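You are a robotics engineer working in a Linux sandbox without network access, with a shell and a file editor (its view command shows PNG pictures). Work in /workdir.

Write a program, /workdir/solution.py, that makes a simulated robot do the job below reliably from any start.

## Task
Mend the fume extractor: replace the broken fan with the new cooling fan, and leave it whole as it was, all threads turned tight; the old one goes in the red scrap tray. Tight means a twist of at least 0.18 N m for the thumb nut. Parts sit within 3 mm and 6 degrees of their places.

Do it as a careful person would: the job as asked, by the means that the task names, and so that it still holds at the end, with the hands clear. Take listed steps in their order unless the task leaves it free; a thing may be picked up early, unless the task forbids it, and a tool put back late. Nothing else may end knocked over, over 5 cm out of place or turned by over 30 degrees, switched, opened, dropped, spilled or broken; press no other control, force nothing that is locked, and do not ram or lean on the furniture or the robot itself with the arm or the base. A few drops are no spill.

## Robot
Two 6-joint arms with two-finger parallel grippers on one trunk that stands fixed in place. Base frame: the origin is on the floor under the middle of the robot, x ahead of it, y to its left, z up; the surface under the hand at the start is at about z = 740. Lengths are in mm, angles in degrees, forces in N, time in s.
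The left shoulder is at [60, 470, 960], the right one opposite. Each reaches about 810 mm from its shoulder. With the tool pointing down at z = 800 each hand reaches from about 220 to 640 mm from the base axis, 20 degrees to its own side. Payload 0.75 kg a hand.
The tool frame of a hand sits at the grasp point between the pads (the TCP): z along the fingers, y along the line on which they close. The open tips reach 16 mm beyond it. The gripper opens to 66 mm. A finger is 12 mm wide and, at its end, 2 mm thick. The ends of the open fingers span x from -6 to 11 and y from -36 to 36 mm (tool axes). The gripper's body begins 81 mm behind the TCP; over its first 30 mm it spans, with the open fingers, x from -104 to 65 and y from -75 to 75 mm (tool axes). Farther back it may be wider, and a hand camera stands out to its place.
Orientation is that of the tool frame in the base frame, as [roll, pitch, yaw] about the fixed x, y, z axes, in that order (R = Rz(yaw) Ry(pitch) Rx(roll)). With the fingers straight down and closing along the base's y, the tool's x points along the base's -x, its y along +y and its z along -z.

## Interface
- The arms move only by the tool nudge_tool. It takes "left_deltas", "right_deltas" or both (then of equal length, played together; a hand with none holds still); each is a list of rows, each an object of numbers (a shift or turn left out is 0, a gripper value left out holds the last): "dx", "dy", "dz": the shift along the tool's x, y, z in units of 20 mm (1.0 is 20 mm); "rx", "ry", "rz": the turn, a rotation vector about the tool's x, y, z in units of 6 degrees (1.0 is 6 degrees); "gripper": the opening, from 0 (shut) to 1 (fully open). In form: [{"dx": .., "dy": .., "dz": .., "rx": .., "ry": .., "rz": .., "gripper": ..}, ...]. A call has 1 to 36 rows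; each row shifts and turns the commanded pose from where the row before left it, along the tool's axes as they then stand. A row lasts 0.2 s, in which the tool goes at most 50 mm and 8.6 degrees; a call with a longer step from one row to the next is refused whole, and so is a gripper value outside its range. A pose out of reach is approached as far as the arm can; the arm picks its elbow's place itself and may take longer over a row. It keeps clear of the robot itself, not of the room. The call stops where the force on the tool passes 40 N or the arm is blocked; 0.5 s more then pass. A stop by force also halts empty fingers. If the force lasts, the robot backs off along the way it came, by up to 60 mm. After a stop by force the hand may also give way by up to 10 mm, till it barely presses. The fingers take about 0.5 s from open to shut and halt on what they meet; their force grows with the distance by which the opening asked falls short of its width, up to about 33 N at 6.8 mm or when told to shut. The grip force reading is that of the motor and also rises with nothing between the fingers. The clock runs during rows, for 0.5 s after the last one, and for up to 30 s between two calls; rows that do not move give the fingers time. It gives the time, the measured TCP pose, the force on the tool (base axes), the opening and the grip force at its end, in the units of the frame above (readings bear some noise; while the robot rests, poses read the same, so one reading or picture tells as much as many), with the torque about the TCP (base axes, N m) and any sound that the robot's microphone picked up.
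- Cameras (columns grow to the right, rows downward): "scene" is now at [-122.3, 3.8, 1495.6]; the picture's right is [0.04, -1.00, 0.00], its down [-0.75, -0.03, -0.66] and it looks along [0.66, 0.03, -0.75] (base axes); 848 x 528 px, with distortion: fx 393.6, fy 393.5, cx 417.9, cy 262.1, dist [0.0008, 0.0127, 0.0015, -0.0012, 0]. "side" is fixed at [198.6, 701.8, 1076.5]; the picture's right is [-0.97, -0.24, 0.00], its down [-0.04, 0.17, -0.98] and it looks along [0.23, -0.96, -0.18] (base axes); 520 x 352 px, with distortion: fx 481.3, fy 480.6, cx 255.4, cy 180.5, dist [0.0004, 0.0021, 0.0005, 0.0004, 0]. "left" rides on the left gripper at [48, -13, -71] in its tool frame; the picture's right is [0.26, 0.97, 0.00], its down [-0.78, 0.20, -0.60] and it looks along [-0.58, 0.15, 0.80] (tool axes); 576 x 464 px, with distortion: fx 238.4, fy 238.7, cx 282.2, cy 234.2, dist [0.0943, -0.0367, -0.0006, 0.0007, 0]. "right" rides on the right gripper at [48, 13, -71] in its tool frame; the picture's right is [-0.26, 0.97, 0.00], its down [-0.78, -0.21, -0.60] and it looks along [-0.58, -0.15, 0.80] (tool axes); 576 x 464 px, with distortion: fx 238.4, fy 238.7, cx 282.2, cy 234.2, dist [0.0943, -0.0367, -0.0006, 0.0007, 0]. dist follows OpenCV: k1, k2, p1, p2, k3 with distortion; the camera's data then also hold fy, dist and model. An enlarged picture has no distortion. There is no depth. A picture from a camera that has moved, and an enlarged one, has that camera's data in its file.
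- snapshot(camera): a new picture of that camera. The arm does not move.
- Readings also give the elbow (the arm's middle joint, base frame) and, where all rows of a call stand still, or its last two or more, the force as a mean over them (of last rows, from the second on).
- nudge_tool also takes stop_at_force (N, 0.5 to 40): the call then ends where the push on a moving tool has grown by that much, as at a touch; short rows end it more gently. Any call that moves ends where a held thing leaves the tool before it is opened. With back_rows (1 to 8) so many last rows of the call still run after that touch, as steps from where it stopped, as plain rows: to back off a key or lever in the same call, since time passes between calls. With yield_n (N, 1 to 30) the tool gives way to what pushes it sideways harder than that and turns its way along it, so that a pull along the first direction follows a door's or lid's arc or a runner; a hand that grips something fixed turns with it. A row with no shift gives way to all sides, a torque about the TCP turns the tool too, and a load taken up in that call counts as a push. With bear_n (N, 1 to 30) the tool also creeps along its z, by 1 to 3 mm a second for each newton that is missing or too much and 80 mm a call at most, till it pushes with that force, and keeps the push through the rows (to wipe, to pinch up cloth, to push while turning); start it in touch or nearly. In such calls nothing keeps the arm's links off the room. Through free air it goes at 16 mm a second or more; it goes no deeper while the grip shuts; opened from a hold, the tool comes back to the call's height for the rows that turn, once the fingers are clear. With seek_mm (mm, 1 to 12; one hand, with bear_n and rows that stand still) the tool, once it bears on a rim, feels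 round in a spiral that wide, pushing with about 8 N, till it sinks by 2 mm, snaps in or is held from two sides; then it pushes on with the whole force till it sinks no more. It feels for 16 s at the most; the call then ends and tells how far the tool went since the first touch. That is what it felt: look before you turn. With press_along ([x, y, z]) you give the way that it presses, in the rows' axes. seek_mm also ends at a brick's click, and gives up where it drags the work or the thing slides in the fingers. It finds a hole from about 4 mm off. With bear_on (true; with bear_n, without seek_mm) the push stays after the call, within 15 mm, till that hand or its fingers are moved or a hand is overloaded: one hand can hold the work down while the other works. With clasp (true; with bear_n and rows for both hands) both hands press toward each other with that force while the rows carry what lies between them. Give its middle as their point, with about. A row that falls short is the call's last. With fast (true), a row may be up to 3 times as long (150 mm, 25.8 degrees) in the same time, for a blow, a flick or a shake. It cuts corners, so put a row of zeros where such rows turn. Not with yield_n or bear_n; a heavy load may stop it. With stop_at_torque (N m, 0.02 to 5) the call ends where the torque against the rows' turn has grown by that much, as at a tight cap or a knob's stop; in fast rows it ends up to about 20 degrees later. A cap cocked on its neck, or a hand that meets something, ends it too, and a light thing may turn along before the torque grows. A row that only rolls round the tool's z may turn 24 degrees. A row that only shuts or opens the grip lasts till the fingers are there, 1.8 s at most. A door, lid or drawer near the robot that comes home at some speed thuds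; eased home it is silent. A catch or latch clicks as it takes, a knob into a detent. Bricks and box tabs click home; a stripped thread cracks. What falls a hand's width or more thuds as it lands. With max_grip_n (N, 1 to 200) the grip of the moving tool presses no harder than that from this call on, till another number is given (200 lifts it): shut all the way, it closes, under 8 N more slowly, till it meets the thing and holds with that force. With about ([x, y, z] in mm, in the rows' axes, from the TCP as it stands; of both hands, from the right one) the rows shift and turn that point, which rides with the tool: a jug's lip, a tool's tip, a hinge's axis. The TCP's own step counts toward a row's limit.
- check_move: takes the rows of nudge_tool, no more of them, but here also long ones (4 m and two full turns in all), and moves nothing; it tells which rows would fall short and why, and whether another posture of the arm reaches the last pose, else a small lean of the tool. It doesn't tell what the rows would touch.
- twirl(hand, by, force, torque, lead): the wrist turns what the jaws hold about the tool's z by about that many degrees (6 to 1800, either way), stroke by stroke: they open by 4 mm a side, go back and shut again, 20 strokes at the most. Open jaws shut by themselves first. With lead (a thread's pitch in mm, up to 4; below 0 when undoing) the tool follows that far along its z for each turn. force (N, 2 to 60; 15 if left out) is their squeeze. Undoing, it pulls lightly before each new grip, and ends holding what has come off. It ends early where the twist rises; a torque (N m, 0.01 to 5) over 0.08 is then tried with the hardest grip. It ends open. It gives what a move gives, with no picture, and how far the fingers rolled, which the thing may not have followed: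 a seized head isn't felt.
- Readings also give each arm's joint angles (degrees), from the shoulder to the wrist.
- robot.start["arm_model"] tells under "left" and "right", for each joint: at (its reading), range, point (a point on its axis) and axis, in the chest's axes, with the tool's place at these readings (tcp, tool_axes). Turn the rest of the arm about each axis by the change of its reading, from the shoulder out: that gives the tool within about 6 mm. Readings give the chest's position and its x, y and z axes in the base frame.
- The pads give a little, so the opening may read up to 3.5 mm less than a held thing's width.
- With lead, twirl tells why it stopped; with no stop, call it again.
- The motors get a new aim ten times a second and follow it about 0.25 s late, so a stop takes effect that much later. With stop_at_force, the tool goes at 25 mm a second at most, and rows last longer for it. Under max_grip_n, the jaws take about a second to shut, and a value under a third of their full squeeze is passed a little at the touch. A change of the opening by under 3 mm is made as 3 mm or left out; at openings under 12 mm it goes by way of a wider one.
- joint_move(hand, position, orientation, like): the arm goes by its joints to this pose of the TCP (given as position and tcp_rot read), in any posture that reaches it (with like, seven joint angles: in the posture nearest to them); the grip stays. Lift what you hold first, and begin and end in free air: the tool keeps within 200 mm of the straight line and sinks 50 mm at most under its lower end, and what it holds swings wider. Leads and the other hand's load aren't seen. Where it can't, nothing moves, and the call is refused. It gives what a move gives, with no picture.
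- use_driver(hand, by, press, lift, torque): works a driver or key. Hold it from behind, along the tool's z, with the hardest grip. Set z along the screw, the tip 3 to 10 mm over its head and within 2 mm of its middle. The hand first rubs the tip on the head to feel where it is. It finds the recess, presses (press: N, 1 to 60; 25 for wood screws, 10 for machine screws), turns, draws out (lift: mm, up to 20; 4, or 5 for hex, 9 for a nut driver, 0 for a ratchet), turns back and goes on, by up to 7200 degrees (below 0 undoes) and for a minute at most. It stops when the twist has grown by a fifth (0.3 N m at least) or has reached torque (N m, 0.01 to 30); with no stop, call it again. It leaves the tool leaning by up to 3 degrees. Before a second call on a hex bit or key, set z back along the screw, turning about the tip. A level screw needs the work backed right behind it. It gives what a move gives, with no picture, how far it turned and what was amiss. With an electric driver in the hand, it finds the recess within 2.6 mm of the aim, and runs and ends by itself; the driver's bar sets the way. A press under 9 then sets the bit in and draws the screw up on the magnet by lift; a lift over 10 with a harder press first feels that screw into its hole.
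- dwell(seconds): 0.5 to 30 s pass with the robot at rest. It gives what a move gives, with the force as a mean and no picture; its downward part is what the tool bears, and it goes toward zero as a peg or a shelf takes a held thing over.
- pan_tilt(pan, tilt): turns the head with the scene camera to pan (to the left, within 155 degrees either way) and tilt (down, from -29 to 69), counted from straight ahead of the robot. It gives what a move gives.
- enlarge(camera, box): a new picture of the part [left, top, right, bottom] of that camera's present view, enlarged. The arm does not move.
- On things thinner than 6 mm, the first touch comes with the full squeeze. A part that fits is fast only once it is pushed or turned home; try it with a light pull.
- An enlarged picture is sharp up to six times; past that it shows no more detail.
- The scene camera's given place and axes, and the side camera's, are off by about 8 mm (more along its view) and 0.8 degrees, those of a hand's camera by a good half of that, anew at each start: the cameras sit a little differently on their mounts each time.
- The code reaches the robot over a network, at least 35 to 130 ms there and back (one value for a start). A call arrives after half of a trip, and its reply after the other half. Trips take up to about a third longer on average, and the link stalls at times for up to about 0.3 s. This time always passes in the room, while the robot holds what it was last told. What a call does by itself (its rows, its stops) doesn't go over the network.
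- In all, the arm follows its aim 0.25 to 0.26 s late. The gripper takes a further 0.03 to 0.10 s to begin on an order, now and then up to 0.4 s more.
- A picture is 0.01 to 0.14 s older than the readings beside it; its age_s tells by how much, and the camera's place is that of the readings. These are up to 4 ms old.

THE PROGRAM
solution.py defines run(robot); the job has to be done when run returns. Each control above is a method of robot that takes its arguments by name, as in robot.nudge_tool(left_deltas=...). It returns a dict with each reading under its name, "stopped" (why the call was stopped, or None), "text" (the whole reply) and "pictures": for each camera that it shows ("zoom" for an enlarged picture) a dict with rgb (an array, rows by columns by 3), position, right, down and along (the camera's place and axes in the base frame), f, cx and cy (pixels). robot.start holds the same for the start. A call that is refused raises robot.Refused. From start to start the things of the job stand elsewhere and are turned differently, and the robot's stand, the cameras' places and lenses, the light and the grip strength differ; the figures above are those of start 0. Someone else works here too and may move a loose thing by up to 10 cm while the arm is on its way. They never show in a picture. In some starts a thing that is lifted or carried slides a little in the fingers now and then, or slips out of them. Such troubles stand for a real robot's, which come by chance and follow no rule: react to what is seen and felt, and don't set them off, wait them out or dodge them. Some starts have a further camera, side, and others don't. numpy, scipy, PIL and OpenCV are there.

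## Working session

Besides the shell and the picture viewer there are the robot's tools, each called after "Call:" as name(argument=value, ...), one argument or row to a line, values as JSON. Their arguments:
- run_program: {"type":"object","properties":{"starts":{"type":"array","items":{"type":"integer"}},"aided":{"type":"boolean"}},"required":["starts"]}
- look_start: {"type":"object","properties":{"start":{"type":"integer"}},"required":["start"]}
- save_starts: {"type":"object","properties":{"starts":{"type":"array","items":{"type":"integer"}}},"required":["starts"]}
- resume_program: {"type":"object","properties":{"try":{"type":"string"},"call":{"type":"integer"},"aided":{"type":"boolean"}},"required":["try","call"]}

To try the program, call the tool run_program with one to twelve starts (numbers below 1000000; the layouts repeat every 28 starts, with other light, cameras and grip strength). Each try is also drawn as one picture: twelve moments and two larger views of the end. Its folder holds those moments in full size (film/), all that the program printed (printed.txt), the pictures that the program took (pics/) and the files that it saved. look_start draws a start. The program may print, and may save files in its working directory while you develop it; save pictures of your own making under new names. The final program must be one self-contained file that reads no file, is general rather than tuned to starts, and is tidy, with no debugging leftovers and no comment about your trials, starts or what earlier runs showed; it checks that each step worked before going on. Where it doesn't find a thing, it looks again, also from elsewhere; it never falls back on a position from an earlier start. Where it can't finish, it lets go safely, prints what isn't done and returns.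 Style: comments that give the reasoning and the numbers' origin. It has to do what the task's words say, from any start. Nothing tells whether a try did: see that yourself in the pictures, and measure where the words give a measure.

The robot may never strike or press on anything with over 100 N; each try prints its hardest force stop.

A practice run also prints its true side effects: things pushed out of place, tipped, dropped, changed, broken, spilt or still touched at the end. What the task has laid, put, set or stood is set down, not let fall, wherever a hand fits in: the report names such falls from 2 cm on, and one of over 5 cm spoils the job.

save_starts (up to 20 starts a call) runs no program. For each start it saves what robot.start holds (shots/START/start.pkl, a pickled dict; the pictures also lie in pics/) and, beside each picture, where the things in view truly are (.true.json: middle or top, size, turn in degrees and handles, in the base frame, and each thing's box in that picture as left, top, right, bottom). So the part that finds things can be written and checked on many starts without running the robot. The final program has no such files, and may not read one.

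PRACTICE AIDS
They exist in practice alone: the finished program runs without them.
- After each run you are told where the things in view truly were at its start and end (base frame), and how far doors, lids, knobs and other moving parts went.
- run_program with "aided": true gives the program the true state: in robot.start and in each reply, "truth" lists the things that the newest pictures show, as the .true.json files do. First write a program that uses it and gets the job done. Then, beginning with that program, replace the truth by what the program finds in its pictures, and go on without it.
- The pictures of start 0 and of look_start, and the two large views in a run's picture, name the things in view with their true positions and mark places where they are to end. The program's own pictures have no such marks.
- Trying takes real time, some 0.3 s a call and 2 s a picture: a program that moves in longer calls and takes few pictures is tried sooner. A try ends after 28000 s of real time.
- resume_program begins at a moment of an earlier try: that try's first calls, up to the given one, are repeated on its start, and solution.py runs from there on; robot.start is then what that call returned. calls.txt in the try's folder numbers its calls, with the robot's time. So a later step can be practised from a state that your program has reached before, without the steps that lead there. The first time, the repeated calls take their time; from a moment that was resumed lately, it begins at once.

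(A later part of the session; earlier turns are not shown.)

```bash
cd /workdir; cat dev/p6_bench.py dev/p7_plan.py
```

```text
# ----------------------------------------------------------------------------------------------
# What stands where
# ----------------------------------------------------------------------------------------------

# Colours as bounds on three logarithms, each against the grey board in the same picture:
# brightness, red over green, and green over blue.
BLUES = ((-9, -9, -9), (0.3, -0.06, -0.1))
REDS = ((-9, 0.5, -0.3), (9, 9, 0.3))
YELLOWS = ((-9, 0.0, 0.28), (9, 0.35, 9))
BLACKS = ((-9, -0.12, -0.1), (-0.4, 0.12, 0.1))
GOOD_FIT = 0.55  # the share of edges that match is over 0.7 for a true fit, and under 0.45 by chance


class Thing:
    """A rigid thing. It lies loose, sits on another one, or is held: `local` is its pose on its host."""

    def __init__(self, name, shape, colour, period, plain=None):
        self.name, self.own, self.plain, self.colour = name, shape, plain or shape, colour
        self.period = period  # it looks the same when turned by so many degrees (0: by any)
        self.half, self.height = shape.tops[:, :2].max(0), shape.tops[:, 2].max()
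        self.host, self.local, self.parts = None, None, []
        self.doubt = np.zeros(6)  # how far (three mm, three degrees) it may be from there

    def pose(self):
        return self.local if self.host is None else self.host.pose() @ self.local

    def put(self, host, local):
        if isinstance(self.host, Thing):
            self.host.parts.remove(self)
        if isinstance(host, Thing):
            host.parts.append(self)
        self.host, self.local = host, local

    def root(self):
        return self.host if isinstance(self.host, Thing) else self

    def shape(self, plain=False, without=None):
        """With all that sits on it. The plain one has no repeating edges that a rough fit could mix up."""
        shape = self.plain if plain else self.own
        for part in self.parts:
            if part is not without:
                shape = shape.joined(part.shape(plain), part.local)
        return shape

    def turns(self, pose):
        """All the poses that look like this one."""
        return np.array([pose @ turn("z", a) for a in range(0, 360, self.period or 30)])


def sight(view, plain, full, guess, reach, spread):
    """Fit a shape that may be up to `reach` mm from the guess: right there, else roughly first."""
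    fine = (3, 2, 1.5, 0.8, 0.6)
    fits = [fit_shape(view, full, guess, spread, fine)]
    for slid in (False, True):
        if max(fit.share for fit in fits) < 0.88:
            start = slide_shape(view, plain, guess, reach)[0] if slid else guess
            rough = fit_shape(view, plain, start, spread, (6, 4, 3, 2) if reach > 6 else (3, 2))
            fits.append(fit_shape(view, full, rough.pose, spread, fine, start))
    return max(fits, key=lambda fit: fit.share)


def find_board(view):
    """The board is the 640 x 300 mm patch that isn't green, with green mat around it."""
    cell = 6.0
    x, y = np.meshgrid(np.arange(100, 1000, cell), np.arange(-700, 700, cell))
    points = np.stack([x, y, np.full(x.shape, BOARD_Z)], -1)
    green = np.clip(view.tones(points) @ [-5, 10, -5] - 1, 0, 1) * view.inside(view.project(points))
    u, v = np.meshgrid(*[np.arange(-66, 67) * cell] * 2)
    found = []
    for yaw in range(-180, 0, 3):
        out = (np.abs(apply(turn("z", -yaw), np.stack([u, v, 0 * u], -1))[..., :2]) - BOARD_HALF).max(-1)
        band, edge, inner = (out > 3) & (out < 21), (out < -3) & (out > -21), out < -3
        pattern = band / band.sum() - edge / edge.sum() - inner / inner.sum()
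        scores = cv2.filter2D(green, -1, pattern, borderType=cv2.BORDER_CONSTANT)
        found.append((scores.max(), yaw, points.reshape(-1, 3)[np.argmax(scores)].tolist()))
    _, yaw, middle = max(found)
    return fit_shape(view, BOARD, upright(middle, yaw), [25, 25, 15, 1.5, 1.5, 4], (20, 10, 5, 3))


class Bench:
    """The robot's hands and cameras, and what they have shown of the things."""

    def __init__(self, robot):
        self.link = Link(robot)
        self.left, self.right = self.hands = Hand(self.link, "left"), Hand(self.link, "right")
        self.base = Thing("extractor", BASE, BLUES, 180)
        self.stack = Thing("cover", STACK, BLUES, 180, PLAIN_STACK)
        self.nuts = {side: Thing("thumb nut", NUT, YELLOWS, 0) for side in SIDES}
        self.new_fan = Thing("new fan", WHITE_FAN, BLACKS, 90)
        self.old_fan = Thing("broken fan", ANY_FAN, BLACKS, 90)
        self.kept_fan = Thing("sound fan", WHITE_FAN, BLACKS, 90)
        self.tray = Thing("scrap tray", TRAY, REDS, 180)
        self.things = [self.base, self.tray, self.stack, self.new_fan, self.old_fan, self.kept_fan, *self.nuts.values()]
        self.stack.put(self.base, STACK_SEAT)
        for side, nut in self.nuts.items():
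            nut.put(self.base, nut_seat(side))
        self.board = None  # its pose
        self.overview = None  # the scene camera's whole picture, with its corrected pose

    def roots(self, without=()):
        """The things whose place is known and that don't sit on another one."""
        return [t for t in self.things if t.local is not None and t.root() is t and t not in without]

    def load(self, hand):
        return next((thing for thing in self.things if thing.host is hand), None)

    def inset(self, points):
        """How far inside the board's outline the points lie."""
        return (BOARD_HALF - np.abs(apply(inv(self.board), points)[..., :2])).min(-1)

    def board_points(self, margin, cell):
        x, y = np.meshgrid(*(np.arange(-half - margin, half + margin + 1, cell) for half in BOARD_HALF))
        return apply(self.board, np.stack([x, y, 0 * x], -1))

    def masked(self, view, own_hiders, *subjects):
        """Let the view know of all that may hide the subjects."""
        view.hiders = own_hiders + [(t.shape().grown(2), inv(view.pose) @ t.pose()) for t in self.roots(subjects)]
        return view

    def lay(self, thing, pose, doubt):
        """Note where a loose thing lies. It lies flat on the board, unless it hangs over the edge."""
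        flat = self.inset(pose[:3, 3]) > min(30, thing.half.min() + 5)
        thing.put(None, levelled(pose, BOARD_Z) if flat else pose)
        thing.doubt = np.array([doubt, doubt, 0, 0, 0, doubt] if flat else [doubt, doubt, 3, 6, 6, doubt], float)

    # -- the scene camera

    def level_scene(self):
        """The board is level and of known height, which corrects the scene camera's given pose."""
        for pan, tilt in ((0, 48), (-15, 55), (15, 40)):
            self.link.call("pan_tilt", pan=pan, tilt=tilt)
            self.overview = self.link.picture("scene")
            fit = find_board(self.overview)
            if fit.share > GOOD_FIT:
                self.board = fit.pose
                fit = fit_shape(self.scene_view(self.board_points(30, 20)), BOARD, fit.pose, [25, 25, 15, 1.5, 1.5, 4], (5, 3, 2))
                self.board = levelled(fit.pose, BOARD_Z)
                self.overview.pose = self.board @ inv(fit.pose) @ self.overview.pose
                return
        raise Trouble("the parts board was not found")

    def scene_view(self, points):
        """An enlarged picture that holds these points."""
        pixels = self.overview.project(np.reshape(points, (-1, 3)))
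        low, high = np.maximum(pixels.min(0) - 4, 0), np.minimum(pixels.max(0) + 4, self.overview.size)
        view = self.link.picture("scene", [*low, *high])
        view.pose = self.overview.pose
        return view

    def against_board(self, view, points):
        """Brightness, red over green and green over blue at the points, against the board's grey."""
        spots = self.board_points(-15, 15).reshape(-1, 3)
        spots = spots[view.shows(spots)]
        grey = np.median(view.tones(spots), 0) if len(spots) else np.zeros(3)
        return (view.tones(points) - grey) @ np.transpose([LIGHT, (1, -1, 0), (0, 1, -1)])

    def is_white(self, view, pose):
        """A sound fan's hub is white, lighter than the board; the burnt-out one's is brown."""
        return np.median(self.against_board(view, apply(pose, [(5 * x, 5 * y, 18.25) for x, y in SQUARE]))[:, 0]) > -0.15

    def search(self, view, thing):
        """The best fit of the thing at the patches of its colour on and around the board."""
        cell = 4.0
        points = self.board_points(100, cell) + 0.7 * thing.shape().tops[:, 2].max() * UP
        colours = self.against_board(view, points)
        mask = np.all((colours > thing.colour[0]) & (colours < thing.colour[1]), -1)
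        mask &= view.shows(points.reshape(-1, 3)).reshape(mask.shape)
        # The heat is high at a patch of the thing's size with little of that colour around it.
        steps = np.arange(-2.4, 2.4, cell / thing.half.max())
        radius = np.hypot(*np.meshgrid(steps, steps))
        disc, ring = radius < 1.2, np.abs(radius - 2) < 0.3
        heat = cv2.filter2D(mask.astype(np.float32), -1, disc / disc.sum() - 1.5 * ring / ring.sum())
        plain, full, fits = thing.shape(True), thing.shape(), [Fit(None)]
        for _ in range(6):
            middle = points.reshape(-1, 3)[np.argmax(heat)]
            if heat.max() < 0.05 or max(fit.share for fit in fits) > 0.8:
                break
            heat[np.linalg.norm(points - middle, axis=-1) < 1.5 * thing.half.max()] = 0
            tries = [slide_shape(view, plain, upright((*middle[:2], BOARD_Z), yaw), 0.4 * thing.half.max() + 5)
                     for yaw in range(0, thing.period or 1, 10)]
            for guess, _ in sorted(tries, key=lambda found: -found[1])[:3]:
                guess = self.dropped(view, guess)
                fit = sight(view, plain, full, guess, 10, self.freedom(thing, guess))
                lies = tilt_of(fit.pose) < 22 and abs(fit.pose[2, 3] - BOARD_Z + 3) < 9
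                if lies and (thing.colour is not BLACKS or self.is_white(view, fit.pose) == (thing.own is WHITE_FAN)):
                    fits.append(fit)
        return max(fits, key=lambda fit: fit.share)

    def dropped(self, view, pose):
        """The level pose on the board that lies on the same line of sight."""
        middle = view.on_level(view.project(pose[:3, 3]), BOARD_Z)[0]
        return upright(middle, yaw_of(pose))

    def freedom(self, thing, pose):
        """How far a fit may move a thing that lies about here."""
        flat = self.inset(pose[:3, 3]) > 35
        return [15, 15, *((2, 1, 1) if flat else (5, 8, 8)), 10 if thing.period else 0]

    def loose(self):
        return [t for t in self.things if t.host is None and (t.local is not None or t in (self.base, self.tray, self.new_fan))]

    def survey(self, view, things):
        """Find these loose things anew; gives those that this view doesn't show."""
        own_hiders, missing = list(view.hiders), []
        for thing in things:
            fit = Fit(None) if thing.local is None else sight(
                self.masked(view, own_hiders, thing), thing.shape(True), thing.shape(), thing.local, 12,
                self.freedom(thing, thing.local))
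            if fit.share > GOOD_FIT:
                self.lay(thing, fit.pose, 1.5)
            else:
                missing.append(thing)
        for thing in list(missing):
            fit = self.search(self.masked(view, own_hiders, *missing), thing)
            if fit.share > GOOD_FIT:
                turns = thing.turns(fit.pose)
                same = 0 if thing.local is None else np.argmin([angle_of(inv(thing.local) @ T) for T in turns])
                self.lay(thing, turns[same], 1.5)
                missing.remove(thing)
        return missing

    # -- the hands' cameras

    def look(self, hand, thing=None, without=None, within=18.0):
        """Take a picture, and learn from it how the hand holds its load and how it stands to the thing."""
        view, load = hand.view(), self.load(hand)
        fingers = view.hiders
        if load is not None:
            fit = sight(view, load.shape(True), load.shape(), load.pose(), 6, [3, 3, 3, 4, 4, 4 if load.period else 0])
            if fit.share < GOOD_FIT:
                raise Trouble(f"the {load.name} doesn't sit in the hand as it did")
            load.local = inv(hand.pose()) @ fit.pose
        if thing is not None and thing is not load:
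            expected = thing.pose()
            spread = [10, 10, 10, 6, 6, 6] if thing.period else [10, 10, 5, 1, 1, 0]
            fit = sight(self.masked(view, fingers, thing), thing.shape(True), thing.shape(False, without), expected, within + 10, spread)
            off = twist(inv(expected) @ fit.pose)
            if fit.share < GOOD_FIT or norm(off[:3]) > within or abs(np.degrees(off[5])) > 12:
                raise Trouble(f"the {thing.name} is not where it was")
            self.lay(thing, hand.fix(view, expected, thing.doubt, fit), 0.4)
        return view

    def measure(self, view, part, spread, reach=5):
        """Fit one part of the extractor by itself, and note how it sits there."""
        rest = part.host.shape(without=part)
        hiders = view.hiders
        view.hiders = hiders + [(rest.grown(-0.5), inv(view.pose) @ part.host.pose())]
        fit = sight(view, part.shape(True), part.shape(), part.pose(), reach, spread)
        view.hiders = hiders
        if fit.share < GOOD_FIT:
            raise Trouble(f"the {part.name} is not where it should be")
        part.local = inv(part.host.pose()) @ fit.pose


# ----------------------------------------------------------------------------------------------
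# Choosing hands, grips and places
# ----------------------------------------------------------------------------------------------

TRAVEL_Z = 900.0  # the nuts' tops are at 849, and a held part hangs up to 25 mm under the TCP
PAD = np.array([2.5, 0.0, 9.0])  # the middle of the patch where a finger touches, in the tool frame
NUT_GRIP = shift(z=21) @ DOWN  # on the nut's axis, the fingertips 5 mm above what it stands on
SLACK = 13.0  # nearer to its full stretch than this, the arm is hard to steer


def grip_at(lean, x=0.0, z=13.0):
    """The tool's pose on a flat-sided thing. A lean about the closing line adds 3 mm of reach a degree."""
    return shift(x, 0, z) @ DOWN @ turn("y", lean) @ shift(*-PAD)


GRIPS = [grip_at(lean) for lean in (0, 8, -8, 16, -16, 23, -23, 30)]
# The whole extractor is held by its shroud, anywhere along it.
SLIDE_GRIPS = [grip_at(lean, x, DECK_Z + 13) for lean in (0, 12, -12, 24, -24) for x in (0, -25, 25, -50, 50)]


def raised(tools):
    tools = np.array(tools)
    tools[..., 2, 3] = np.maximum(tools[..., 2, 3], TRAVEL_Z)
    return tools


def both_ways(pose):
    return np.array([pose, pose @ turn("z", 180)])


class Stop:
    """A place where a thing is to be taken or left: the poses that will do, and what it sits on there."""

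    def __init__(self, poses, host=None, costs=0.0, room=15.0):
        self.poses, self.host, self.costs, self.room = np.array(poses), host, costs, room


class Planner:
    def __init__(self, bench):
        self.bench = bench

    def opening(self, thing):
        """The fingers' gap around a thing: 5 mm or more a side, as far as the gripper opens."""
        return {0: 38.0, 90: 62.0, 180: 66.0}[thing.period]

    def obstacles(self, *without):
        return np.vstack([np.zeros((0, 3))] + [apply(t.pose(), t.shape().tops) for t in self.bench.roots(without)])

    def ease(self, hand, tools):
        """From 0 down to -2 for poses of the tool that the hand can come down on, else minus infinity."""
        slack = np.minimum(hand.slack(tools), hand.slack(raised(tools)))
        roll = np.abs(hand.roll_at(tools))
        return np.where((slack > SLACK) & (roll < 160), -(np.maximum(40 - slack, 0) / 22) ** 2 - (roll / 220) ** 2, -np.inf)

    def rate(self, hand, thing, grip, stop):
        """How well each pose of the stop suits this grip: by reach, and by room for fingers and gripper."""
        tools = stop.poses @ grip
        scores = self.ease(hand, tools) - stop.costs
        if stop.host is self.bench.base and thing.period:  # there, only the sides along the extractor are free
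            scores[np.abs(tools[:, :3, 1] @ stop.host.pose()[:3, 1]) < 0.9] = -np.inf
        able = np.isfinite(scores)
        if able.any():
            column = Shape()
            column.block(*thing.half, min(thing.half.min(), 12) if thing.period == 0 else 3, 0, 120)
            others = self.obstacles(thing, stop.host)
            room = make_jaws(self.opening(thing)).joined(column, inv(grip)).clearance(tools[able], others)
            if stop.host is not None:
                others = np.vstack([others, apply(stop.host.pose(), stop.host.shape().tops)])
            above = np.minimum(GRIPPER.clearance(tools[able], others), GRIPPER.clearance(grip[None], thing.shape().tops))
            crowding = np.maximum(1 - room / stop.room, 0) ** 2 + np.maximum(1 - above / 15, 0) ** 2
            scores[able] -= np.where((room > 1) & (above > 4), 4 * crowding, np.inf)
        return scores

    def choose(self, thing, grips, *stops, hands=None):
        """The best hand and grip for all these stops, with the thing's pose at each; None if there is none."""
        best, choice = -np.inf, None
        for hand in hands or self.bench.hands:
            for grip in grips:
                total, poses = -(tilt_of(grip) / 16) ** 2, []
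                for stop in stops:
                    if total > best:
                        scores = self.rate(hand, thing, grip, stop)
                        total += scores.max()
                        poses.append(stop.poses[np.argmax(scores)])
                if total > best:
                    best, choice = total, (hand, grip, poses)
        return choice

    def fetch(self, thing, grips, stop):
        """The same for taking the thing where it is now, from any of its like sides, to the stop."""
        here = Stop([thing.pose()], thing.host)
        return self.choose(thing, [turned @ grip for grip in grips for turned in thing.turns(np.eye(4))], here, stop)

    def free_spots(self, thing, near):
        """The places on the board where the whole thing has room, the nearer to a point the better."""
        middles = self.bench.board_points(-10, 20).reshape(-1, 3)
        turned = [levelled(self.bench.board, 0)[:3, :3] @ turn("z", a)[:3, :3] for a in range(0, 360, 30)]
        poses = np.array([frame(rot, middle) for middle in middles[np.linalg.norm(middles - near, axis=1) < 330] for rot in turned])
        corners = np.array([[sx * thing.half[0], sy * thing.half[1], 0, 1] for sx, sy in SQUARE])
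        poses = poses[self.bench.inset((corners @ poses.transpose(0, 2, 1))[..., :3]).min(1) > 8]
        return Stop(poses, costs=np.linalg.norm(poses[:, :2, 3] - near[:2], axis=1) / 100, room=45)

    def relay(self, thing, grips, stop):
        """Free spots from which some hand can take the thing on to a stop that no single grip gets it to."""
        choice = self.choose(thing, [turned @ grip for grip in grips for turned in thing.turns(np.eye(4))], stop)
        if choice is None:
            raise Trouble(f"no hand can bring the {thing.name} to its place")
        hand, grip, (goal,) = choice
        spots = self.free_spots(thing, (thing.pose()[:3, 3] + goal[:3, 3]) / 2)
        turns = thing.turns(np.eye(4))[::1 if thing.period else 6] if len(stop.poses) > 1 else [np.eye(4)]
        onward = np.max([self.rate(hand, thing, turned @ grip, spots) for turned in turns], 0)
        return Stop(spots.poses, costs=-onward, room=25)

    def slide_plan(self, goal):
        """Hand, grip and the poses on the way for sliding the extractor to the goal; None if it can't be done."""
        base = self.bench.base
        way = np.array([between(base.pose(), goal, share) for share in np.linspace(0, 1, 7)])
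        room = BASE.clearance(way, self.obstacles(base) * [1, 1, 0] + (BOARD_Z + 20) * UP)
        if room.min() < min(10, room[0] - 1, room[-1] - 1):
            return None
        best, choice = -np.inf, None
        for hand in self.bench.hands:
            for grip in [flip @ grip for grip in SLIDE_GRIPS for flip in both_ways(np.eye(4))]:
                total = -(tilt_of(grip) / 16) ** 2 - (grip[0, 3] / 60) ** 2
                if total + self.ease(hand, way @ grip).min() > best:
                    total += self.rate(hand, base, grip, Stop(way)).min()
                    if total > best:
                        best, choice = total, (hand, grip)
        return choice

    def working_pose(self):
        """Where the extractor should stand for the repair, as near as may be to where it does.

        A nut needs an upright tool, which only reaches 580 mm; the cover and the fans allow a lean."""
        bench, base = self.bench, self.bench.base
        now = base.pose()
        poses = np.array([now] + [upright((x, y, BOARD_Z), yaw_of(now) + a) for x in range(340, 500, 10)
                                  for y in range(-100, 121, 10) for a in range(-120, 121, 10)])

        def easiest(seat, grips, left_cost=0.0, right_cost=0.0):
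            return np.max([self.ease(hand, poses @ seat @ turned @ grip) - (tilt_of(grip) / 16) ** 2 - cost
                           for hand, cost in zip(bench.hands, (left_cost, right_cost))
                           for grip in grips for turned in both_ways(np.eye(4))], 0)
        # The tray and the new fan crowd the right side: the cover had best go to the left one, and
        # the right hand had best change the fan. A lean the other way would put its camera on a stud.
        scores = easiest(STACK_SEAT, GRIPS[:5], right_cost=3)
        for side in SIDES:
            scores += 1.5 * easiest(nut_seat(side), [NUT_GRIP])
            scores += 0.6 * easiest(fan_seat(side), [grip_at(lean) for lean in (0, 8, 16, 23)], left_cost=5)
        corners = np.array([[90 * sx, 42 * sy, 0, 1] for sx, sy in SQUARE])
        overhang = np.maximum(-bench.inset((corners @ poses.transpose(0, 2, 1))[..., :3]).min(1), 0)
        turned = np.abs(wrap(np.degrees(np.arctan2(poses[:, 1, 0], poses[:, 0, 0])) - yaw_of(now)))
        scores[1:] -= (1.0 + np.linalg.norm(poses[:, :2, 3] - now[:2, 3], axis=1) / 100 + turned / 60 + overhang / 25)[1:]
        scores[bench.inset(poses[:, :3, 3]) < 35] = -np.inf
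        ranked = [k for k in np.argsort(-scores) if np.isfinite(scores[k])]
        room = BASE.clearance(poses[ranked], self.obstacles(base) * [1, 1, 0] + (BOARD_Z + 20) * UP)
        scores[ranked] -= np.where(room > 10, np.maximum(1 - room / 40, 0) * 2, np.inf)
        for k in np.argsort(-scores)[:300]:
            if np.isfinite(scores[k]) and (k == 0 or self.slide_plan(poses[k])):
                return poses[k]
        return None
```

```bash
cd /workdir; cat dev/p8_job.py | head -c 29000
```

```text
# ----------------------------------------------------------------------------------------------
# The job
# ----------------------------------------------------------------------------------------------

FIRM, GENTLE = 200.0, 15.0  # grip limits in N: none, and enough to spin a free nut
TOUCHING = np.zeros(3)  # the force for a move that may touch but isn't to push
TRIES = 5
STROKE = 300.0  # the wrist rolls 175 degrees either way; a stroke moves a nut by 0.8 mm
TWIST = 0.31  # N m as read; the joint's friction and the noise take up to 0.1 of that, and 0.18 is asked


class Job:
    def __init__(self, robot):
        self.bench = Bench(robot)
        self.plan = Planner(self.bench)
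        self.home = None  # where the extractor stood at first
        self.fan_side = None  # the seat of the broken fan

    # -- getting about

    def park(self, hand):
        """Beside the board, out of the other hand's and the scene camera's way."""
        goal = upright((310, 420 * hand.side, 980), -10 * hand.side) @ DOWN
        if norm(hand.miss(goal)) > 40:
            hand.move(raised(hand.pose()), goal, step=40)

    def travel(self, hand, goal, opening=None):
        """Come down on the goal from above."""
        for other in self.bench.hands:
            if other is not hand:
                self.park(other)
        rise = [raised(hand.pose())] if hand.pose()[2, 3] < TRAVEL_Z - 5 else []
        hand.move(*rise, raised(goal), opening=opening, step=35 if self.bench.load(hand) is None else 20)
        if goal[2, 3] < TRAVEL_Z:
            hand.move(goal, step=15)

    def survey(self, *things):
        """Find the loose things: with the scene camera, and what that doesn't show with the hands' cameras."""
        bench = self.bench
        for hand in bench.hands:
            self.park(hand)
        points = bench.board_points(50, 20)
        missing = bench.survey(bench.scene_view([points, points + 100 * UP]), things or bench.loose())
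        for hand, x in [(hand, x) for x in (420, 320) for hand in bench.hands[::-1]]:
            if missing:
                self.travel(hand, self.lookout(hand, x, 160, bench.board))
                missing = bench.survey(hand.view(), missing)
        if missing:
            raise Trouble(f"the {missing[0].name} was not found")

    def lookout(self, hand, x, y, target):
        """A pose high over the hand's side of the board, the camera looking toward the target."""
        way = target[:2, 3] - (x, y * hand.side)
        return upright((x, y * hand.side, 930), np.degrees(np.arctan2(way[1], way[0]))) @ DOWN

    def get_ready(self):
        bench = self.bench
        for hand in bench.hands:
            hand.rebase()
            self.park(hand)
        bench.level_scene()
        self.survey(bench.base)
        for hand in bench.hands:
            x, y = bench.base.pose()[:2, 3]
            self.travel(hand, self.lookout(hand, min(x, 430), y * hand.side + 140, bench.base.pose()), opening=66)
            if not hand.find_fingers():
                raise Trouble(f"the {hand.name} hand's camera does not show its fingers")
            bench.look(hand, bench.base, within=45)  # the readings may be off by 6 degrees at 250 mm, and by 15 mm
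        self.survey()
        self.home = bench.base.pose()

    # -- taking and leaving things

    def grasp(self, hand, thing, tool):
        """Bring the tool to this pose on the thing, looking on the way down, and take hold."""
        bench, root = self.bench, thing.root()
        grip = inv(thing.pose()) @ tool
        clear = thing.shape().tops[:, 2].max() - grip[2, 3] + TIP + 9  # the tips are then 9 mm above it
        self.travel(hand, shift(z=clear + 35) @ tool, self.plan.opening(thing))
        bench.look(hand, root)
        hand.place(shift(z=clear) @ thing.pose() @ grip, within=2, height=3, tries=2)
        view = bench.look(hand, root)
        if root is not thing:
            bench.measure(view, thing, [1.5, 1.5, 3, 2, 2, 2 if thing.period else 0])
        hand.place(shift(z=clear) @ thing.pose() @ grip, within=1.2, height=4, tries=2)
        hand.move(thing.pose() @ grip, step=6, force=TOUCHING)
        if abs(hand.miss(thing.pose() @ grip)[2]) > 2:
            hand.move(thing.pose() @ grip, force=TOUCHING)
        if hand.miss(thing.pose() @ grip)[2] > 4.5:
            raise Trouble(f"the fingers did not get down beside the {thing.name}")
        hand.play([hand.rest(), 0], max_grip_n=FIRM)
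        if not self.holds(hand, thing):
            raise Trouble(f"the fingers did not close on the {thing.name}")
        thing.put(hand, inv(hand.pose()) @ thing.pose())
        root.doubt = np.maximum(root.doubt, [1, 1, 0, 0, 0, 1])

    def holds(self, hand, thing):
        """The pads give a little, so the gap may read 3.5 mm less than the thing's width."""
        width = 2 * (self.bench.stack if thing is self.bench.base else thing).half[1]
        return width - 4 < hand.gap() < width + 2.5

    def lift(self, hand, height):
        """Straight up and slowly, to clear pegs and studs."""
        hand.move(shift(z=height) @ hand.pose(), step=4, force=UP * 0.5)

    def release(self, hand, thing, host=None):
        """Open and go up till the fingers are clear."""
        bench = self.bench
        pose = thing.pose()
        hand.play([hand.rest(), self.plan.opening(thing)])
        if host is None:
            bench.lay(thing, pose, 2)
        else:
            thing.put(host, inv(host.pose()) @ pose)
            host.doubt = np.maximum(host.doubt, [1, 1, 0, 0, 0, 1])
        top = pose[2, 3] + thing.shape().tops[:, 2].max()
        hand.move(shift(z=top + TIP + 12 - hand.pose()[2, 3]) @ hand.pose(), step=7, force=TOUCHING)

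    def pick(self, thing, stop, grips=GRIPS):
        """Take the thing so that it can be left at the stop, if need be by way of a free spot.

        Gives the hand and the pose that was chosen at the stop."""
        choice = self.plan.fetch(thing, grips, stop)
        if choice is None:
            choice = self.plan.fetch(thing, GRIPS, self.plan.relay(thing, grips, stop))
            if choice is None:
                raise Trouble(f"no hand can take the {thing.name}")
            self.set_down(*self.take(thing, *choice))
            choice = self.plan.fetch(thing, grips, stop)
            if choice is None:
                raise Trouble(f"no hand can bring the {thing.name} to its place")
        return self.take(thing, *choice)

    def take(self, thing, hand, grip, poses):
        on_studs = thing is self.bench.stack and thing.host is self.bench.base
        self.grasp(hand, thing, poses[0] @ grip)
        self.lift(hand, 68 if on_studs else 16)
        self.bench.look(hand)
        return hand, poses[1]

    def put_aside(self, hand):
        """Set the hand's load down on the nearest free spot."""
        thing = self.bench.load(hand)
        choice = self.plan.choose(thing, [inv(thing.local)], self.plan.free_spots(thing, thing.pose()[:3, 3]), hands=[hand])
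        if choice is None:
            raise Trouble(f"there is no room for the {thing.name}")
        self.set_down(hand, choice[2][0])

    def set_down(self, hand, pose, host=None):
        """Leave the hand's load at this pose on the board, or in the tray."""
        bench, thing = self.bench, self.bench.load(hand)
        local = pose if host is None else inv(host.pose()) @ pose

        def at(height):
            return shift(z=height) @ (local if host is None else host.pose() @ local) @ inv(thing.local)
        self.travel(hand, at(25 if host is None else 55))
        bench.look(hand, host)
        hand.move(at(8), step=8)
        hand.move(at(-3), step=3, force=TOUCHING)
        self.release(hand, thing, host)
        view = bench.look(hand, thing.root())
        if host is not None:
            bench.measure(view, thing, [5, 5, 3, 3, 3, 5], reach=10)

    def land(self, hand, seat, top, observe):
        """Lower the load onto pins that it clears at `top` mm over its seat, till it is well on them.

        The holes leave half a mm of play, which is less than the arm can aim; so where the load stays
        up on the pins, it feels round for them."""
        base, thing = self.bench.base, self.bench.load(hand)

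        def at(height):
            return base.pose() @ shift(z=top + height) @ seat @ inv(thing.local)

        def height():
            observe()
            return (inv(base.pose() @ seat) @ thing.pose())[2, 3] - top
        for _ in range(6):
            for _ in range(2):
                hand.place(at(3), step=4, within=0.7, tries=3)
                observe()
                if norm(hand.miss(at(3))[:2]) < 0.8:
                    break
            hand.move(at(-4), step=2.5, force=TOUCHING)
            if height() < -1.5:
                return
            hand.seek()
            if height() < -1.5:
                return
            hand.move(shift(z=4) @ hand.pose(), step=3, force=TOUCHING)
        raise Trouble(f"the {thing.name} does not go on its pins")

    # -- sliding the extractor

    def slide(self, goal):
        """At 10 N it is too heavy to carry, so it is slid, with 6 N of its weight taken off its rubber feet."""
        bench, base = self.bench, self.bench.base
        choice = self.plan.slide_plan(goal)
        if choice is None:
            raise Trouble("the extractor can't be slid to its place")
        hand, grip = choice
        self.grasp(hand, base, base.pose() @ grip)
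        for pull in (4, 6, 8, 10, 12, 14):  # the soft arm stops 2.5 mm short for each newton that is missing
            start = levelled(base.pose(), BOARD_Z)
            if near(start, goal, 8, 6):
                break
            way = goal[:3, 3] - start[:3, 3]
            count = int(max(norm(way) / 5, angle_of(inv(start) @ goal) / 2.5)) + 1
            hand.move(*(between(start, goal, k / count) @ inv(base.local) for k in range(1, count + 1)),
                      force=min(pull, norm(way) / 1.5) * unit(way) + 6 * UP)
        self.release(hand, base)
        bench.look(hand, base, within=30)

    def make_room(self):
        """Bring the extractor within reach, and the new fan out of its way first if it has to be."""
        bench, fan = self.bench, self.bench.new_fan
        for _ in range(5):
            goal = self.plan.working_pose()
            if goal is None:
                self.set_down(*self.pick(fan, self.plan.free_spots(fan, (bench.tray.pose()[:3, 3] + fan.pose()[:3, 3]) / 2)))
            elif near(bench.base.pose(), goal, 10, 8):
                return
            else:
                self.slide(goal)
        raise Trouble("the extractor could not be brought within reach")

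    def slide_home(self):
        for _ in range(4):
            if near(self.bench.base.pose(), self.home, 20, 12):  # 50 mm and 30 degrees would be out of place
                return
            self.slide(self.home)
        raise Trouble("the extractor did not slide back")

    # -- the nuts

    def nut_hand(self, side):
        tool = self.bench.base.pose() @ nut_seat(side) @ NUT_GRIP
        return max(self.bench.hands, key=lambda hand: hand.slack(tool))

    def stroke_start(self, hand, nut, angle):
        """The tool on the nut, rolled back by half of the coming stroke."""
        tool = levelled(nut.pose(), nut.pose()[2, 3]) @ NUT_GRIP
        return upright(nut.pose()[:3, 3], hand.bearing(tool) + angle / 2) @ NUT_GRIP

    def nut_lift(self, hand, side):
        """Look how many mm the nut stands above the grille."""
        bench, nut = self.bench, self.bench.nuts[side]
        bench.base.doubt = np.maximum(bench.base.doubt, [0.7, 0.7, 0, 0, 0, 1])
        bench.measure(bench.look(hand, bench.base, without=nut), nut, [1, 1, 4, 0.5, 0.5, 0])
        lift = (inv(nut_seat(side)) @ nut.local)[2, 3]
        nut.local = shift(*nut.local[:3, 3])
        return lift

    def reach_nut(self, hand, side, angle):
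        nut = self.bench.nuts[side]
        self.travel(hand, shift(z=45) @ self.stroke_start(hand, nut, angle), self.plan.opening(nut))
        self.bench.look(hand, self.bench.base)
        hand.place(shift(z=18) @ self.stroke_start(hand, nut, angle), within=2, height=3, tries=2)
        return self.nut_lift(hand, side)

    def unscrew(self, side):
        bench, nut, hand = self.bench, self.bench.nuts[side], self.nut_hand(side)
        if nut.host is not bench.base:
            return
        lift, spare = self.reach_nut(hand, side, -STROKE), 4
        for _ in range(20):
            hand.place(self.stroke_start(hand, nut, -STROKE), tries=2)
            aim = hand.rest()
            # The thread lets go at a lift of about 6 mm: four strokes after 4.4 mm it surely has.
            spare -= lift > 4.4
            if spare > 0:
                hand.play([aim, 0, hand.rolled(aim, -STROKE), self.plan.opening(nut), aim], max_grip_n=FIRM if lift < 0.5 else GENTLE)
                lift = self.nut_lift(hand, side)
                continue
            hand.play([aim, 0, hand.rolled(aim, -STROKE)], max_grip_n=GENTLE)
            seated = hand.pose()
            nut.put(hand, NUT_GRIP)
            hand.move(shift(z=8) @ seated, step=3, force=TOUCHING)  # too light a pull to lift the extractor
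            bench.look(hand, bench.base)
            if (inv(bench.base.pose() @ nut_seat(side)) @ nut.pose())[2, 3] > 10:
                self.lift(hand, 10)
                return self.put_aside(hand)
            hand.move(seated, step=3, force=TOUCHING)
            self.release(hand, nut, bench.base)
            lift, spare = self.reach_nut(hand, side, -STROKE), 3
        raise Trouble("the nut does not come undone")

    def screw_on(self, side):
        bench, nut, base = self.bench, self.bench.nuts[side], self.bench.base
        if nut.host is not base:
            hand, pose = self.pick(nut, Stop(nut.turns(base.pose() @ nut_seat(side)), base), [NUT_GRIP])
            seat = inv(base.pose()) @ pose
            self.travel(hand, pose @ shift(z=26) @ inv(nut.local))
            bench.look(hand, base)
            # The stud stands 12 mm out of the grille, and the nut drops to 5.6 mm before its thread bears.
            self.land(hand, seat, 12, lambda: bench.look(hand, base))
            hand.move(base.pose() @ seat @ shift(z=3) @ inv(nut.local), step=2.5, force=TOUCHING)
            self.release(hand, nut, base)
        hand, snug = self.nut_hand(side), False
        lift = self.reach_nut(hand, side, STROKE)
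        for _ in range(20):
            if snug and lift < 1.5:
                if self.tighten(hand, nut):
                    return hand.move(shift(z=30) @ hand.pose(), step=10)
                snug = False
            else:
                snug = self.spin_on(hand, nut, slowly=lift < 1.8)
            lift = self.nut_lift(hand, side)
        raise Trouble("the nut does not come tight")

    def spin_on(self, hand, nut, slowly):
        """One light stroke, which ends where the nut gets snug; a stop takes 0.25 s, hence slowly near the end."""
        hand.place(self.stroke_start(hand, nut, STROKE), tries=2)
        aim = hand.rest()
        pressed = aim + hand.pushing(aim, -3 * UP)
        rolls = [hand.rolled(pressed, angle) for angle in np.linspace(0, STROKE, 31 if slowly else 2)]
        snug = hand.play([aim, 0, *rolls], max_grip_n=GENTLE, stop_at_torque=0.1)
        back = hand.rest()
        hand.play([back, self.plan.opening(nut), np.r_[back[:5], aim[5] / 10 if snug else aim[5]]])
        return snug

    def tighten(self, hand, nut):
        """Turn on in small steps with the full grip; the twist grows by about 0.03 N m a degree.

        The nut is held in the middle of the pads, since under load it creeps toward their edge."""
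        hand.place(self.stroke_start(hand, nut, STROKE / 10) @ shift(-PAD[0]))
        hand.play([hand.rest(), 0], max_grip_n=FIRM)
        start, tight = hand.pose(), False
        for _ in range(15):  # the fingers may ride over one of the nut's lobes on the way
            if tight or not self.holds(hand, nut) or norm(hand.miss(start)) > 3.5:
                break
            hand.play([hand.rolled(hand.aim, 2.5)] * 2)
            tight = hand.read("torque")[2] > TWIST and self.holds(hand, nut)
        hand.play([hand.rest(), self.plan.opening(nut)])
        return tight

    # -- the cover and the fans

    def open_cover(self):
        bench, stack = self.bench, self.bench.stack
        if stack.host is bench.base:
            self.set_down(*self.pick(stack, self.plan.free_spots(stack, stack.pose()[:3, 3])))

    def find_broken(self):
        bench, base = self.bench, self.bench.base
        for hand in bench.hands:
            self.park(hand)
        view = bench.scene_view(apply(base.pose(), [(120 * x, 70 * y, z) for x, y in SQUARE for z in (0, 100)]))
        broken = [side for side in SIDES if not bench.is_white(view, base.pose() @ fan_seat(side))]
        if len(broken) != 1:
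            raise Trouble("it is not plain which fan is broken")
        self.fan_side = broken[0]
        bench.old_fan.put(base, fan_seat(self.fan_side))
        bench.kept_fan.put(base, fan_seat(-self.fan_side))

    def scrap_fan(self):
        bench = self.bench
        if bench.old_fan.host is not bench.tray:
            poses = [bench.tray.pose() @ shift(z=TRAY_FLOOR) @ turn("z", a) for a in range(0, 360, 15)]
            self.set_down(*self.pick(bench.old_fan, Stop(poses, bench.tray)), bench.tray)

    def fit_fan(self):
        bench, base, fan = self.bench, self.bench.base, self.bench.new_fan
        hand, pose = self.pick(fan, Stop(fan.turns(base.pose() @ fan_seat(self.fan_side)), base))
        seat = inv(base.pose()) @ pose
        # The fans stand only 1 mm apart, so it passes its neighbour's top 3 mm farther out.
        for height in (70, 30, 14):
            goal = base.pose() @ shift(3 * self.fan_side, 0, height) @ seat @ inv(fan.local)
            if height == 70:
                self.travel(hand, goal)
            else:
                hand.move(goal, step=8)
            bench.look(hand, base)
        self.land(hand, seat, 6, lambda: bench.look(hand, base))  # the pegs are 6 mm high
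        hand.move(base.pose() @ seat @ shift(z=-3) @ inv(fan.local), step=2.5, force=TOUCHING)
        self.release(hand, fan, base)
        bench.measure(bench.look(hand, base, without=fan), fan, [3, 3, 4, 4, 4, 4])
        off = inv(seat) @ fan.local
        if norm(off[:3, 3]) > 2 or angle_of(off) > 4:
            raise Trouble("the new fan does not sit on its pegs")
        fan.local = seat

    def watch_cover(self):
        """The cover hides the base from its own hand's camera, so the scene camera compares the two."""
        bench, base, stack = self.bench, self.bench.base, self.bench.stack
        points = [apply(t.pose(), [(x * t.half[0], y * t.half[1], z) for x, y in SQUARE for z in (0, 50)]) for t in (base, stack)]
        view = bench.scene_view(points)
        hand = [(make_jaws(stack.host.gap()).joined(GRIPPER), inv(view.pose) @ stack.host.pose())]
        fits = []
        for thing in (stack, base):
            fits.append(sight(bench.masked(view, hand, thing), thing.shape(True), thing.shape(), thing.pose(), 8, [5, 5, 5, 3, 3, 3]))
            if fits[-1].share < GOOD_FIT:
                raise Trouble(f"the scene camera does not show the {thing.name}")
        stack.local = inv(stack.host.pose()) @ base.pose() @ inv(fits[1].pose) @ fits[0].pose

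    def close_cover(self):
        bench, base, stack = self.bench, self.bench.base, self.bench.stack
        hand, pose = self.pick(stack, Stop([base.pose() @ STACK_SEAT], base))
        seat = inv(base.pose()) @ pose
        self.travel(hand, pose @ shift(z=72) @ inv(stack.local))
        self.watch_cover()
        self.land(hand, seat, STUD_TOP - DECK_Z, self.watch_cover)
        hand.move(base.pose() @ seat @ shift(z=-3) @ inv(stack.local), step=3, force=TOUCHING)
        self.release(hand, stack, base)
        bench.measure(bench.look(hand, base), stack, [2, 2, 3, 2, 2, 2])

    # -- the whole

    def let_go(self):
        """Put down what is still held, note what has slipped out, and take the hands out of the way."""
        bench = self.bench
        for hand in bench.hands:
            thing = bench.load(hand)
            if thing is bench.base:
                self.release(hand, thing)
            elif thing is not None and self.holds(hand, thing):
                self.put_aside(hand)
            else:
                if thing is not None:
                    bench.lay(thing, levelled(thing.pose(), BOARD_Z), 10)
                hand.play([hand.rest(), max(hand.gap(), 38 if thing is None else 66)])
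            self.park(hand)

    def attempt(self, step):
        """Do a step; after trouble, let go, see where things are now and try it again."""
        for left in range(TRIES)[::-1]:
            try:
                return step()
            except Trouble as trouble:
                if not left:
                    raise
                print(f"Trying again, since {trouble}.")
            self.let_go()
            if self.home is not None:
                self.survey()

    def steps(self):
        return [("find the things", self.get_ready),
                ("bring the extractor within reach", self.make_room),
                ("take off the first nut", lambda: self.unscrew(-1)),
                ("take off the second nut", lambda: self.unscrew(1)),
                ("lift off the cover", self.open_cover),
                ("find the broken fan", self.find_broken),
                ("put the broken fan in the scrap tray", self.scrap_fan),
                ("fit the new fan", self.fit_fan),
                ("put the cover back", self.close_cover),
                ("screw on the first nut", lambda: self.screw_on(1)),
                ("screw on the second nut", lambda: self.screw_on(-1)),
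                ("slide the extractor back", self.slide_home),
                ("clear the hands", self.survey)]
```

```bash
cd /workdir; cat dev/h.py dev/lg.sh dev/build.sh dev/ed.py dev/sv.py dev/mont.py; ls runs | tail -20; ls runs/031_start7 | head -40
```

```text
# ---- development harness
import pickle, json, os, traceback, sys
np.set_printoptions(precision=1, suppress=True, linewidth=220)
def tw(T): v=twist(T); v[3:]=np.degrees(v[3:]); return v
CALLS=[0]; TRUTH={}; LOG=open('log.txt','w'); NOW=[0]; NV=[0]
def log(*a): print('[%d %.0f]'%(CALLS[0],NOW[0]),*a,file=LOG,flush=True)
_call=Link.call
def _counted(self,name,**a):
    CALLS[0]+=1
    r=_call(self,name,**a); NOW[0]=self.state['time_s']
    for t in r.get('truth',[]):
        if 'centre' in t and 'yaw' in t and not any(w in t['name'] for w in ('leaflet','cloth')): TRUTH.setdefault(CALLS[0],[]).append((t['name'].split()[-1] if 'broken' not in t['name'] else 'broken',[int(c) for c in t['centre']],t['yaw'],t['tilt']))
    if name=='nudge_tool':
        h='left' if 'left_deltas' in a else 'right'; rows=a[h+'_deltas']
        extra=[l for l in r['text'].split('\n') if l and not l.startswith(('left','right','chest','head','time','stops so far'))]; extra=[e.replace('; the commanded pose is now the measured one','') for e in extra]
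        log(' ',h[0],len(rows),[round(x['gripper']*66) for x in rows if 'gripper' in x] or '',np.array(r[h+'_position']),'F',np.array(r[h+'_wrist_force']),'Tz',r[h+'_torque'][2],'gap',r[h+'_finger_gap'],'q6 %.1f'%r[h+'_joint angles'][-1] if abs(r[h+'_torque'][2])>0.12 else '',extra or '')
        if extra and not any(w in str(extra) for w in ('torque grew','first touch','stopped in row')): print('!',CALLS[0],str(extra)[:80])
    return r
Link.call=_counted
_sight=sight
def sight(view,plain,full,guess,reach,spread):
    f=_sight(view,plain,full,guess,reach,spread); fr=sys._getframe(1)
    t=fr.f_locals.get('part') or (fr.f_locals.get('load') if fr.f_locals.get('load') is not None and reach==6 else fr.f_locals.get('thing'))
    log('   fit',fr.f_code.co_name,getattr(t,'name',''),'%.2f'%f.share,f.count,tw(inv(guess)@f.pose))
    if f.share<0.7 and fr.f_code.co_name!='search' or KEEP:
        NV[0]+=1
        pickle.dump(dict(pic=dict(rgb=view.rgb,f=view.f[0],fy=view.f[1],cx=view.c[0],cy=view.c[1],dist=view.dist,position=view.pose[:3,3],right=view.pose[:3,0],down=view.pose[:3,1],along=view.pose[:3,2]),hiders=[(s.blocks,p) for s,p in view.hiders],full=full.__dict__,plain=plain.__dict__,guess=guess,pose=f.pose,reach=reach,spread=spread),open('v%04d_%d.pkl'%(CALLS[0],NV[0]),'wb'))
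    return f
KEEP=False
def _wrap(cls,name,after=None):
    f=getattr(cls,name)
    def g(self,*a,**k):
        if after is None: log(name,*[x.name for x in a if hasattr(x,'name')])
        r=f(self,*a,**k)
        if after: after(self,a,r)
        return r
    setattr(cls,name,g)
for n in ('grasp','release','set_down','land','slide','survey','tighten','lift','let_go'): _wrap(Job,n)
_wrap(Hand,'fix',lambda h,a,r:log('   err',h.name,np.degrees(h.error[:6]),h.error[6:]))
_wrap(Hand,'find_fingers',lambda h,a,r:log('   fingers',r,tw(h.mount)))
_wrap(Job,'nut_lift',lambda j,a,r:log('   LIFT %.1f'%r))
_wrap(Planner,'choose',lambda p,a,r:log('   choose',a[0].name,r and (r[0].name,'lean %.0f'%np.degrees(np.arcsin(-r[1][2,0])),[np.r_[P[:3,3],yaw_of(P)] for P in r[2]])))
_wrap(Planner,'working_pose',lambda p,a,r:log('   working',r is not None and np.r_[r[:2,3],yaw_of(r)]))
SEEN={}
def _obs(b,a,r):
    if CALLS[0] in TRUTH:
        new=[t for t in TRUTH[CALLS[0]] if t[0] not in ('board',) and t not in SEEN.get(t[0],[])]
        for n in set(t[0] for t in new): SEEN[n]=[t for t in TRUTH[CALLS[0]] if t[0]==n]
        if new: log('   T',' '.join('%s%s/%g/%g'%(t[0],str(t[1]).replace(' ',''),t[2],t[3]) for t in new))
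_wrap(Bench,'look',_obs); _wrap(Job,'watch_cover',lambda j,a,r:(log('   rel',tw(inv(j.bench.base.pose()@STACK_SEAT)@j.bench.stack.pose())),_obs(j,a,r)))
def state(job): return ' '.join('%s%s'%(t.name.split()[0],np.r_[t.pose()[:3,3],yaw_of(t.pose())].round().astype(int)) for t in job.bench.things if t.local is not None)
def save(job,k):
    b=job.bench; b.link.call('dwell',seconds=0.5); idx=lambda h:None if h is None else ('h',b.hands.index(h)) if isinstance(h,Hand) else ('t',b.things.index(h))
    o=b.overview
    pickle.dump(dict(k=k,calls=CALLS[0],start={n:v for n,v in START[0].items() if n!='pictures'},hands=[{n:v for n,v in h.__dict__.items() if n not in('link','chain')} for h in b.hands],things=[(idx(t.host),t.local,t.doubt) for t in b.things],board=b.board,overview=o.__dict__,job={n:v for n,v in job.__dict__.items() if n not in('bench','plan')}),open('ck%d.pk'%k,'wb'))
START=[None]
def load_job(robot,path):
    d=pickle.load(open('/workdir/runs/'+path,'rb')); START[0]=d['start']
    class R: start=d['start']
    job=Job(R); b=job.bench; b.link.robot=robot; b.link.state=robot.start; CALLS[0]=d['calls']
    for h,v in zip(b.hands,d['hands']): h.__dict__.update(v)
    for t,(i,local,doubt) in zip(b.things,d['things']): t.put(None if i is None else (b.hands if i[0]=='h' else b.things)[i[1]],local); t.doubt=doubt
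    b.board=d['board']; b.overview=View.__new__(View); b.overview.__dict__.update(d['overview']); job.__dict__.update(d['job'])
    return job,d['k']
def run_steps(robot,path=None,last=99):
    if path: job,first=load_job(robot,path)
    else: job,first=Job(robot),0; START[0]=robot.start
    for k,(name,step) in list(enumerate(job.steps()))[first:last]:
        log('STEP',k,name)
        try: job.attempt(step) if hasattr(job,'attempt') else step()
        except Exception as e:
            print('FAILED',k,name,CALLS[0],repr(e)); log(traceback.format_exc()); print(state(job)); return job
        save(job,k+1); log('DONE',state(job)); print('%d@%d'%(k+1,CALLS[0]),end=' ')
    return job
#!/bin/bash
# usage: lg.sh run from to [drop-regex] [width] -> compact log of these calls
awk -v a=$2 -v b=$3 '/^\[/{n=substr($1,2)+0} n>=a&&n<=b' /workdir/runs/$1/log.txt | grep -v "fit search\|^  File\|^    \|err left\|err right\|^$\|Traceback" | grep -Ev "${4:-xxxxx}" | sed -E "s/ +/ /g; s/\[ /[/g; s/ \]/]/g; s/^\[([0-9]+) [0-9]+\]/\1/; s/'stops so far[^']*'//; s/; the commanded.*//" | cut -c1-${5:-170}
#!/bin/bash
# usage: build.sh 'python code for run' -> solution.py = program parts + harness + that code
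cd /workdir
(cat dev/p[0-9]_*.py dev/h.py; echo; echo "$1") > solution.py
python3 -c "import ast;ast.parse(open('/workdir/solution.py').read())"
def sub(f,a,b):
    f='/workdir/dev/'+f; s=open(f).read(); assert s.count(a)==1,(f,s.count(a),a); open(f,'w').write(s.replace(a,b))
def cut(f,a,b,new):
    f='/workdir/dev/'+f; s=open(f).read(); i=s.index(a); j=s.index(b,i) if b else len(s); open(f,'w').write(s[:i]+new+s[j:])
import sys; sys.path.insert(0,'/workdir/dev')
from lib import *
def shp(d): s=Shape(); s.__dict__.update(d); return s
if __name__=='__main__':
    ims=[];names=[]
    for f in sys.argv[2:]:
        v,d=lv(f); ims.append(draw(v,[(shp(d['full']),d['pose'])],zoom=2,crop=sys.argv[1]=='c')); names.append(f.split('/')[-1])
    mont(ims,min(3,len(ims)),min(1000,1900//min(3,len(ims))),names)
import sys,pickle,cv2,numpy as np,os
def load(f):
    if f.endswith('.pkl'): return pickle.load(open(f,'rb'))['pic']['rgb'][:,:,::-1].copy()
    return cv2.imread(f)
def mont(ims,cols=3,w=576,names=None,out='/workdir/pics/a.png'):
    o=[]
    for i,im in enumerate(ims):
        s=w/im.shape[1]; im=cv2.resize(im,None,fx=s,fy=s,interpolation=cv2.INTER_AREA if s<1 else cv2.INTER_CUBIC)
        if names: cv2.putText(im,names[i],(4,16),0,0.55,(0,255,255),1)
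        o.append(im)
    h=max(i.shape[0] for i in o)
    o=[np.pad(i,((0,h-i.shape[0]),(0,max(0,w-i.shape[1])),(0,0)))[:,:w] for i in o]
    while len(o)%cols: o.append(o[0]*0)
    cv2.imwrite(out,np.vstack([np.hstack(o[r:r+cols]) for r in range(0,len(o),cols)]))
if __name__=='__main__':
    cols=int(sys.argv[1]); w=int(sys.argv[2]); fs=sys.argv[3:]
    mont([load(f) for f in fs],cols,w,[os.path.basename(f) for f in fs])
023_start20
024_start20
025_start20
026_start20
026_start7
027_start12
027_start20
027_start7
028_start12
028_start20
028_start7
029_start12
030_start12
031_start0
031_start1
031_start12
031_start2
031_start20
031_start7
032_start0
calls.txt
ck1.pk
ck2.pk
ck3.pk
ck4.pk
ck5.pk
ck6.pk
ck7.pk
ck8.pk
film
film.png
log.txt
pics
printed.txt
solution.py
v0157_1.pkl
v0157_2.pkl
v0168_3.pkl
v0172_4.pkl
v0172_5.pkl
```

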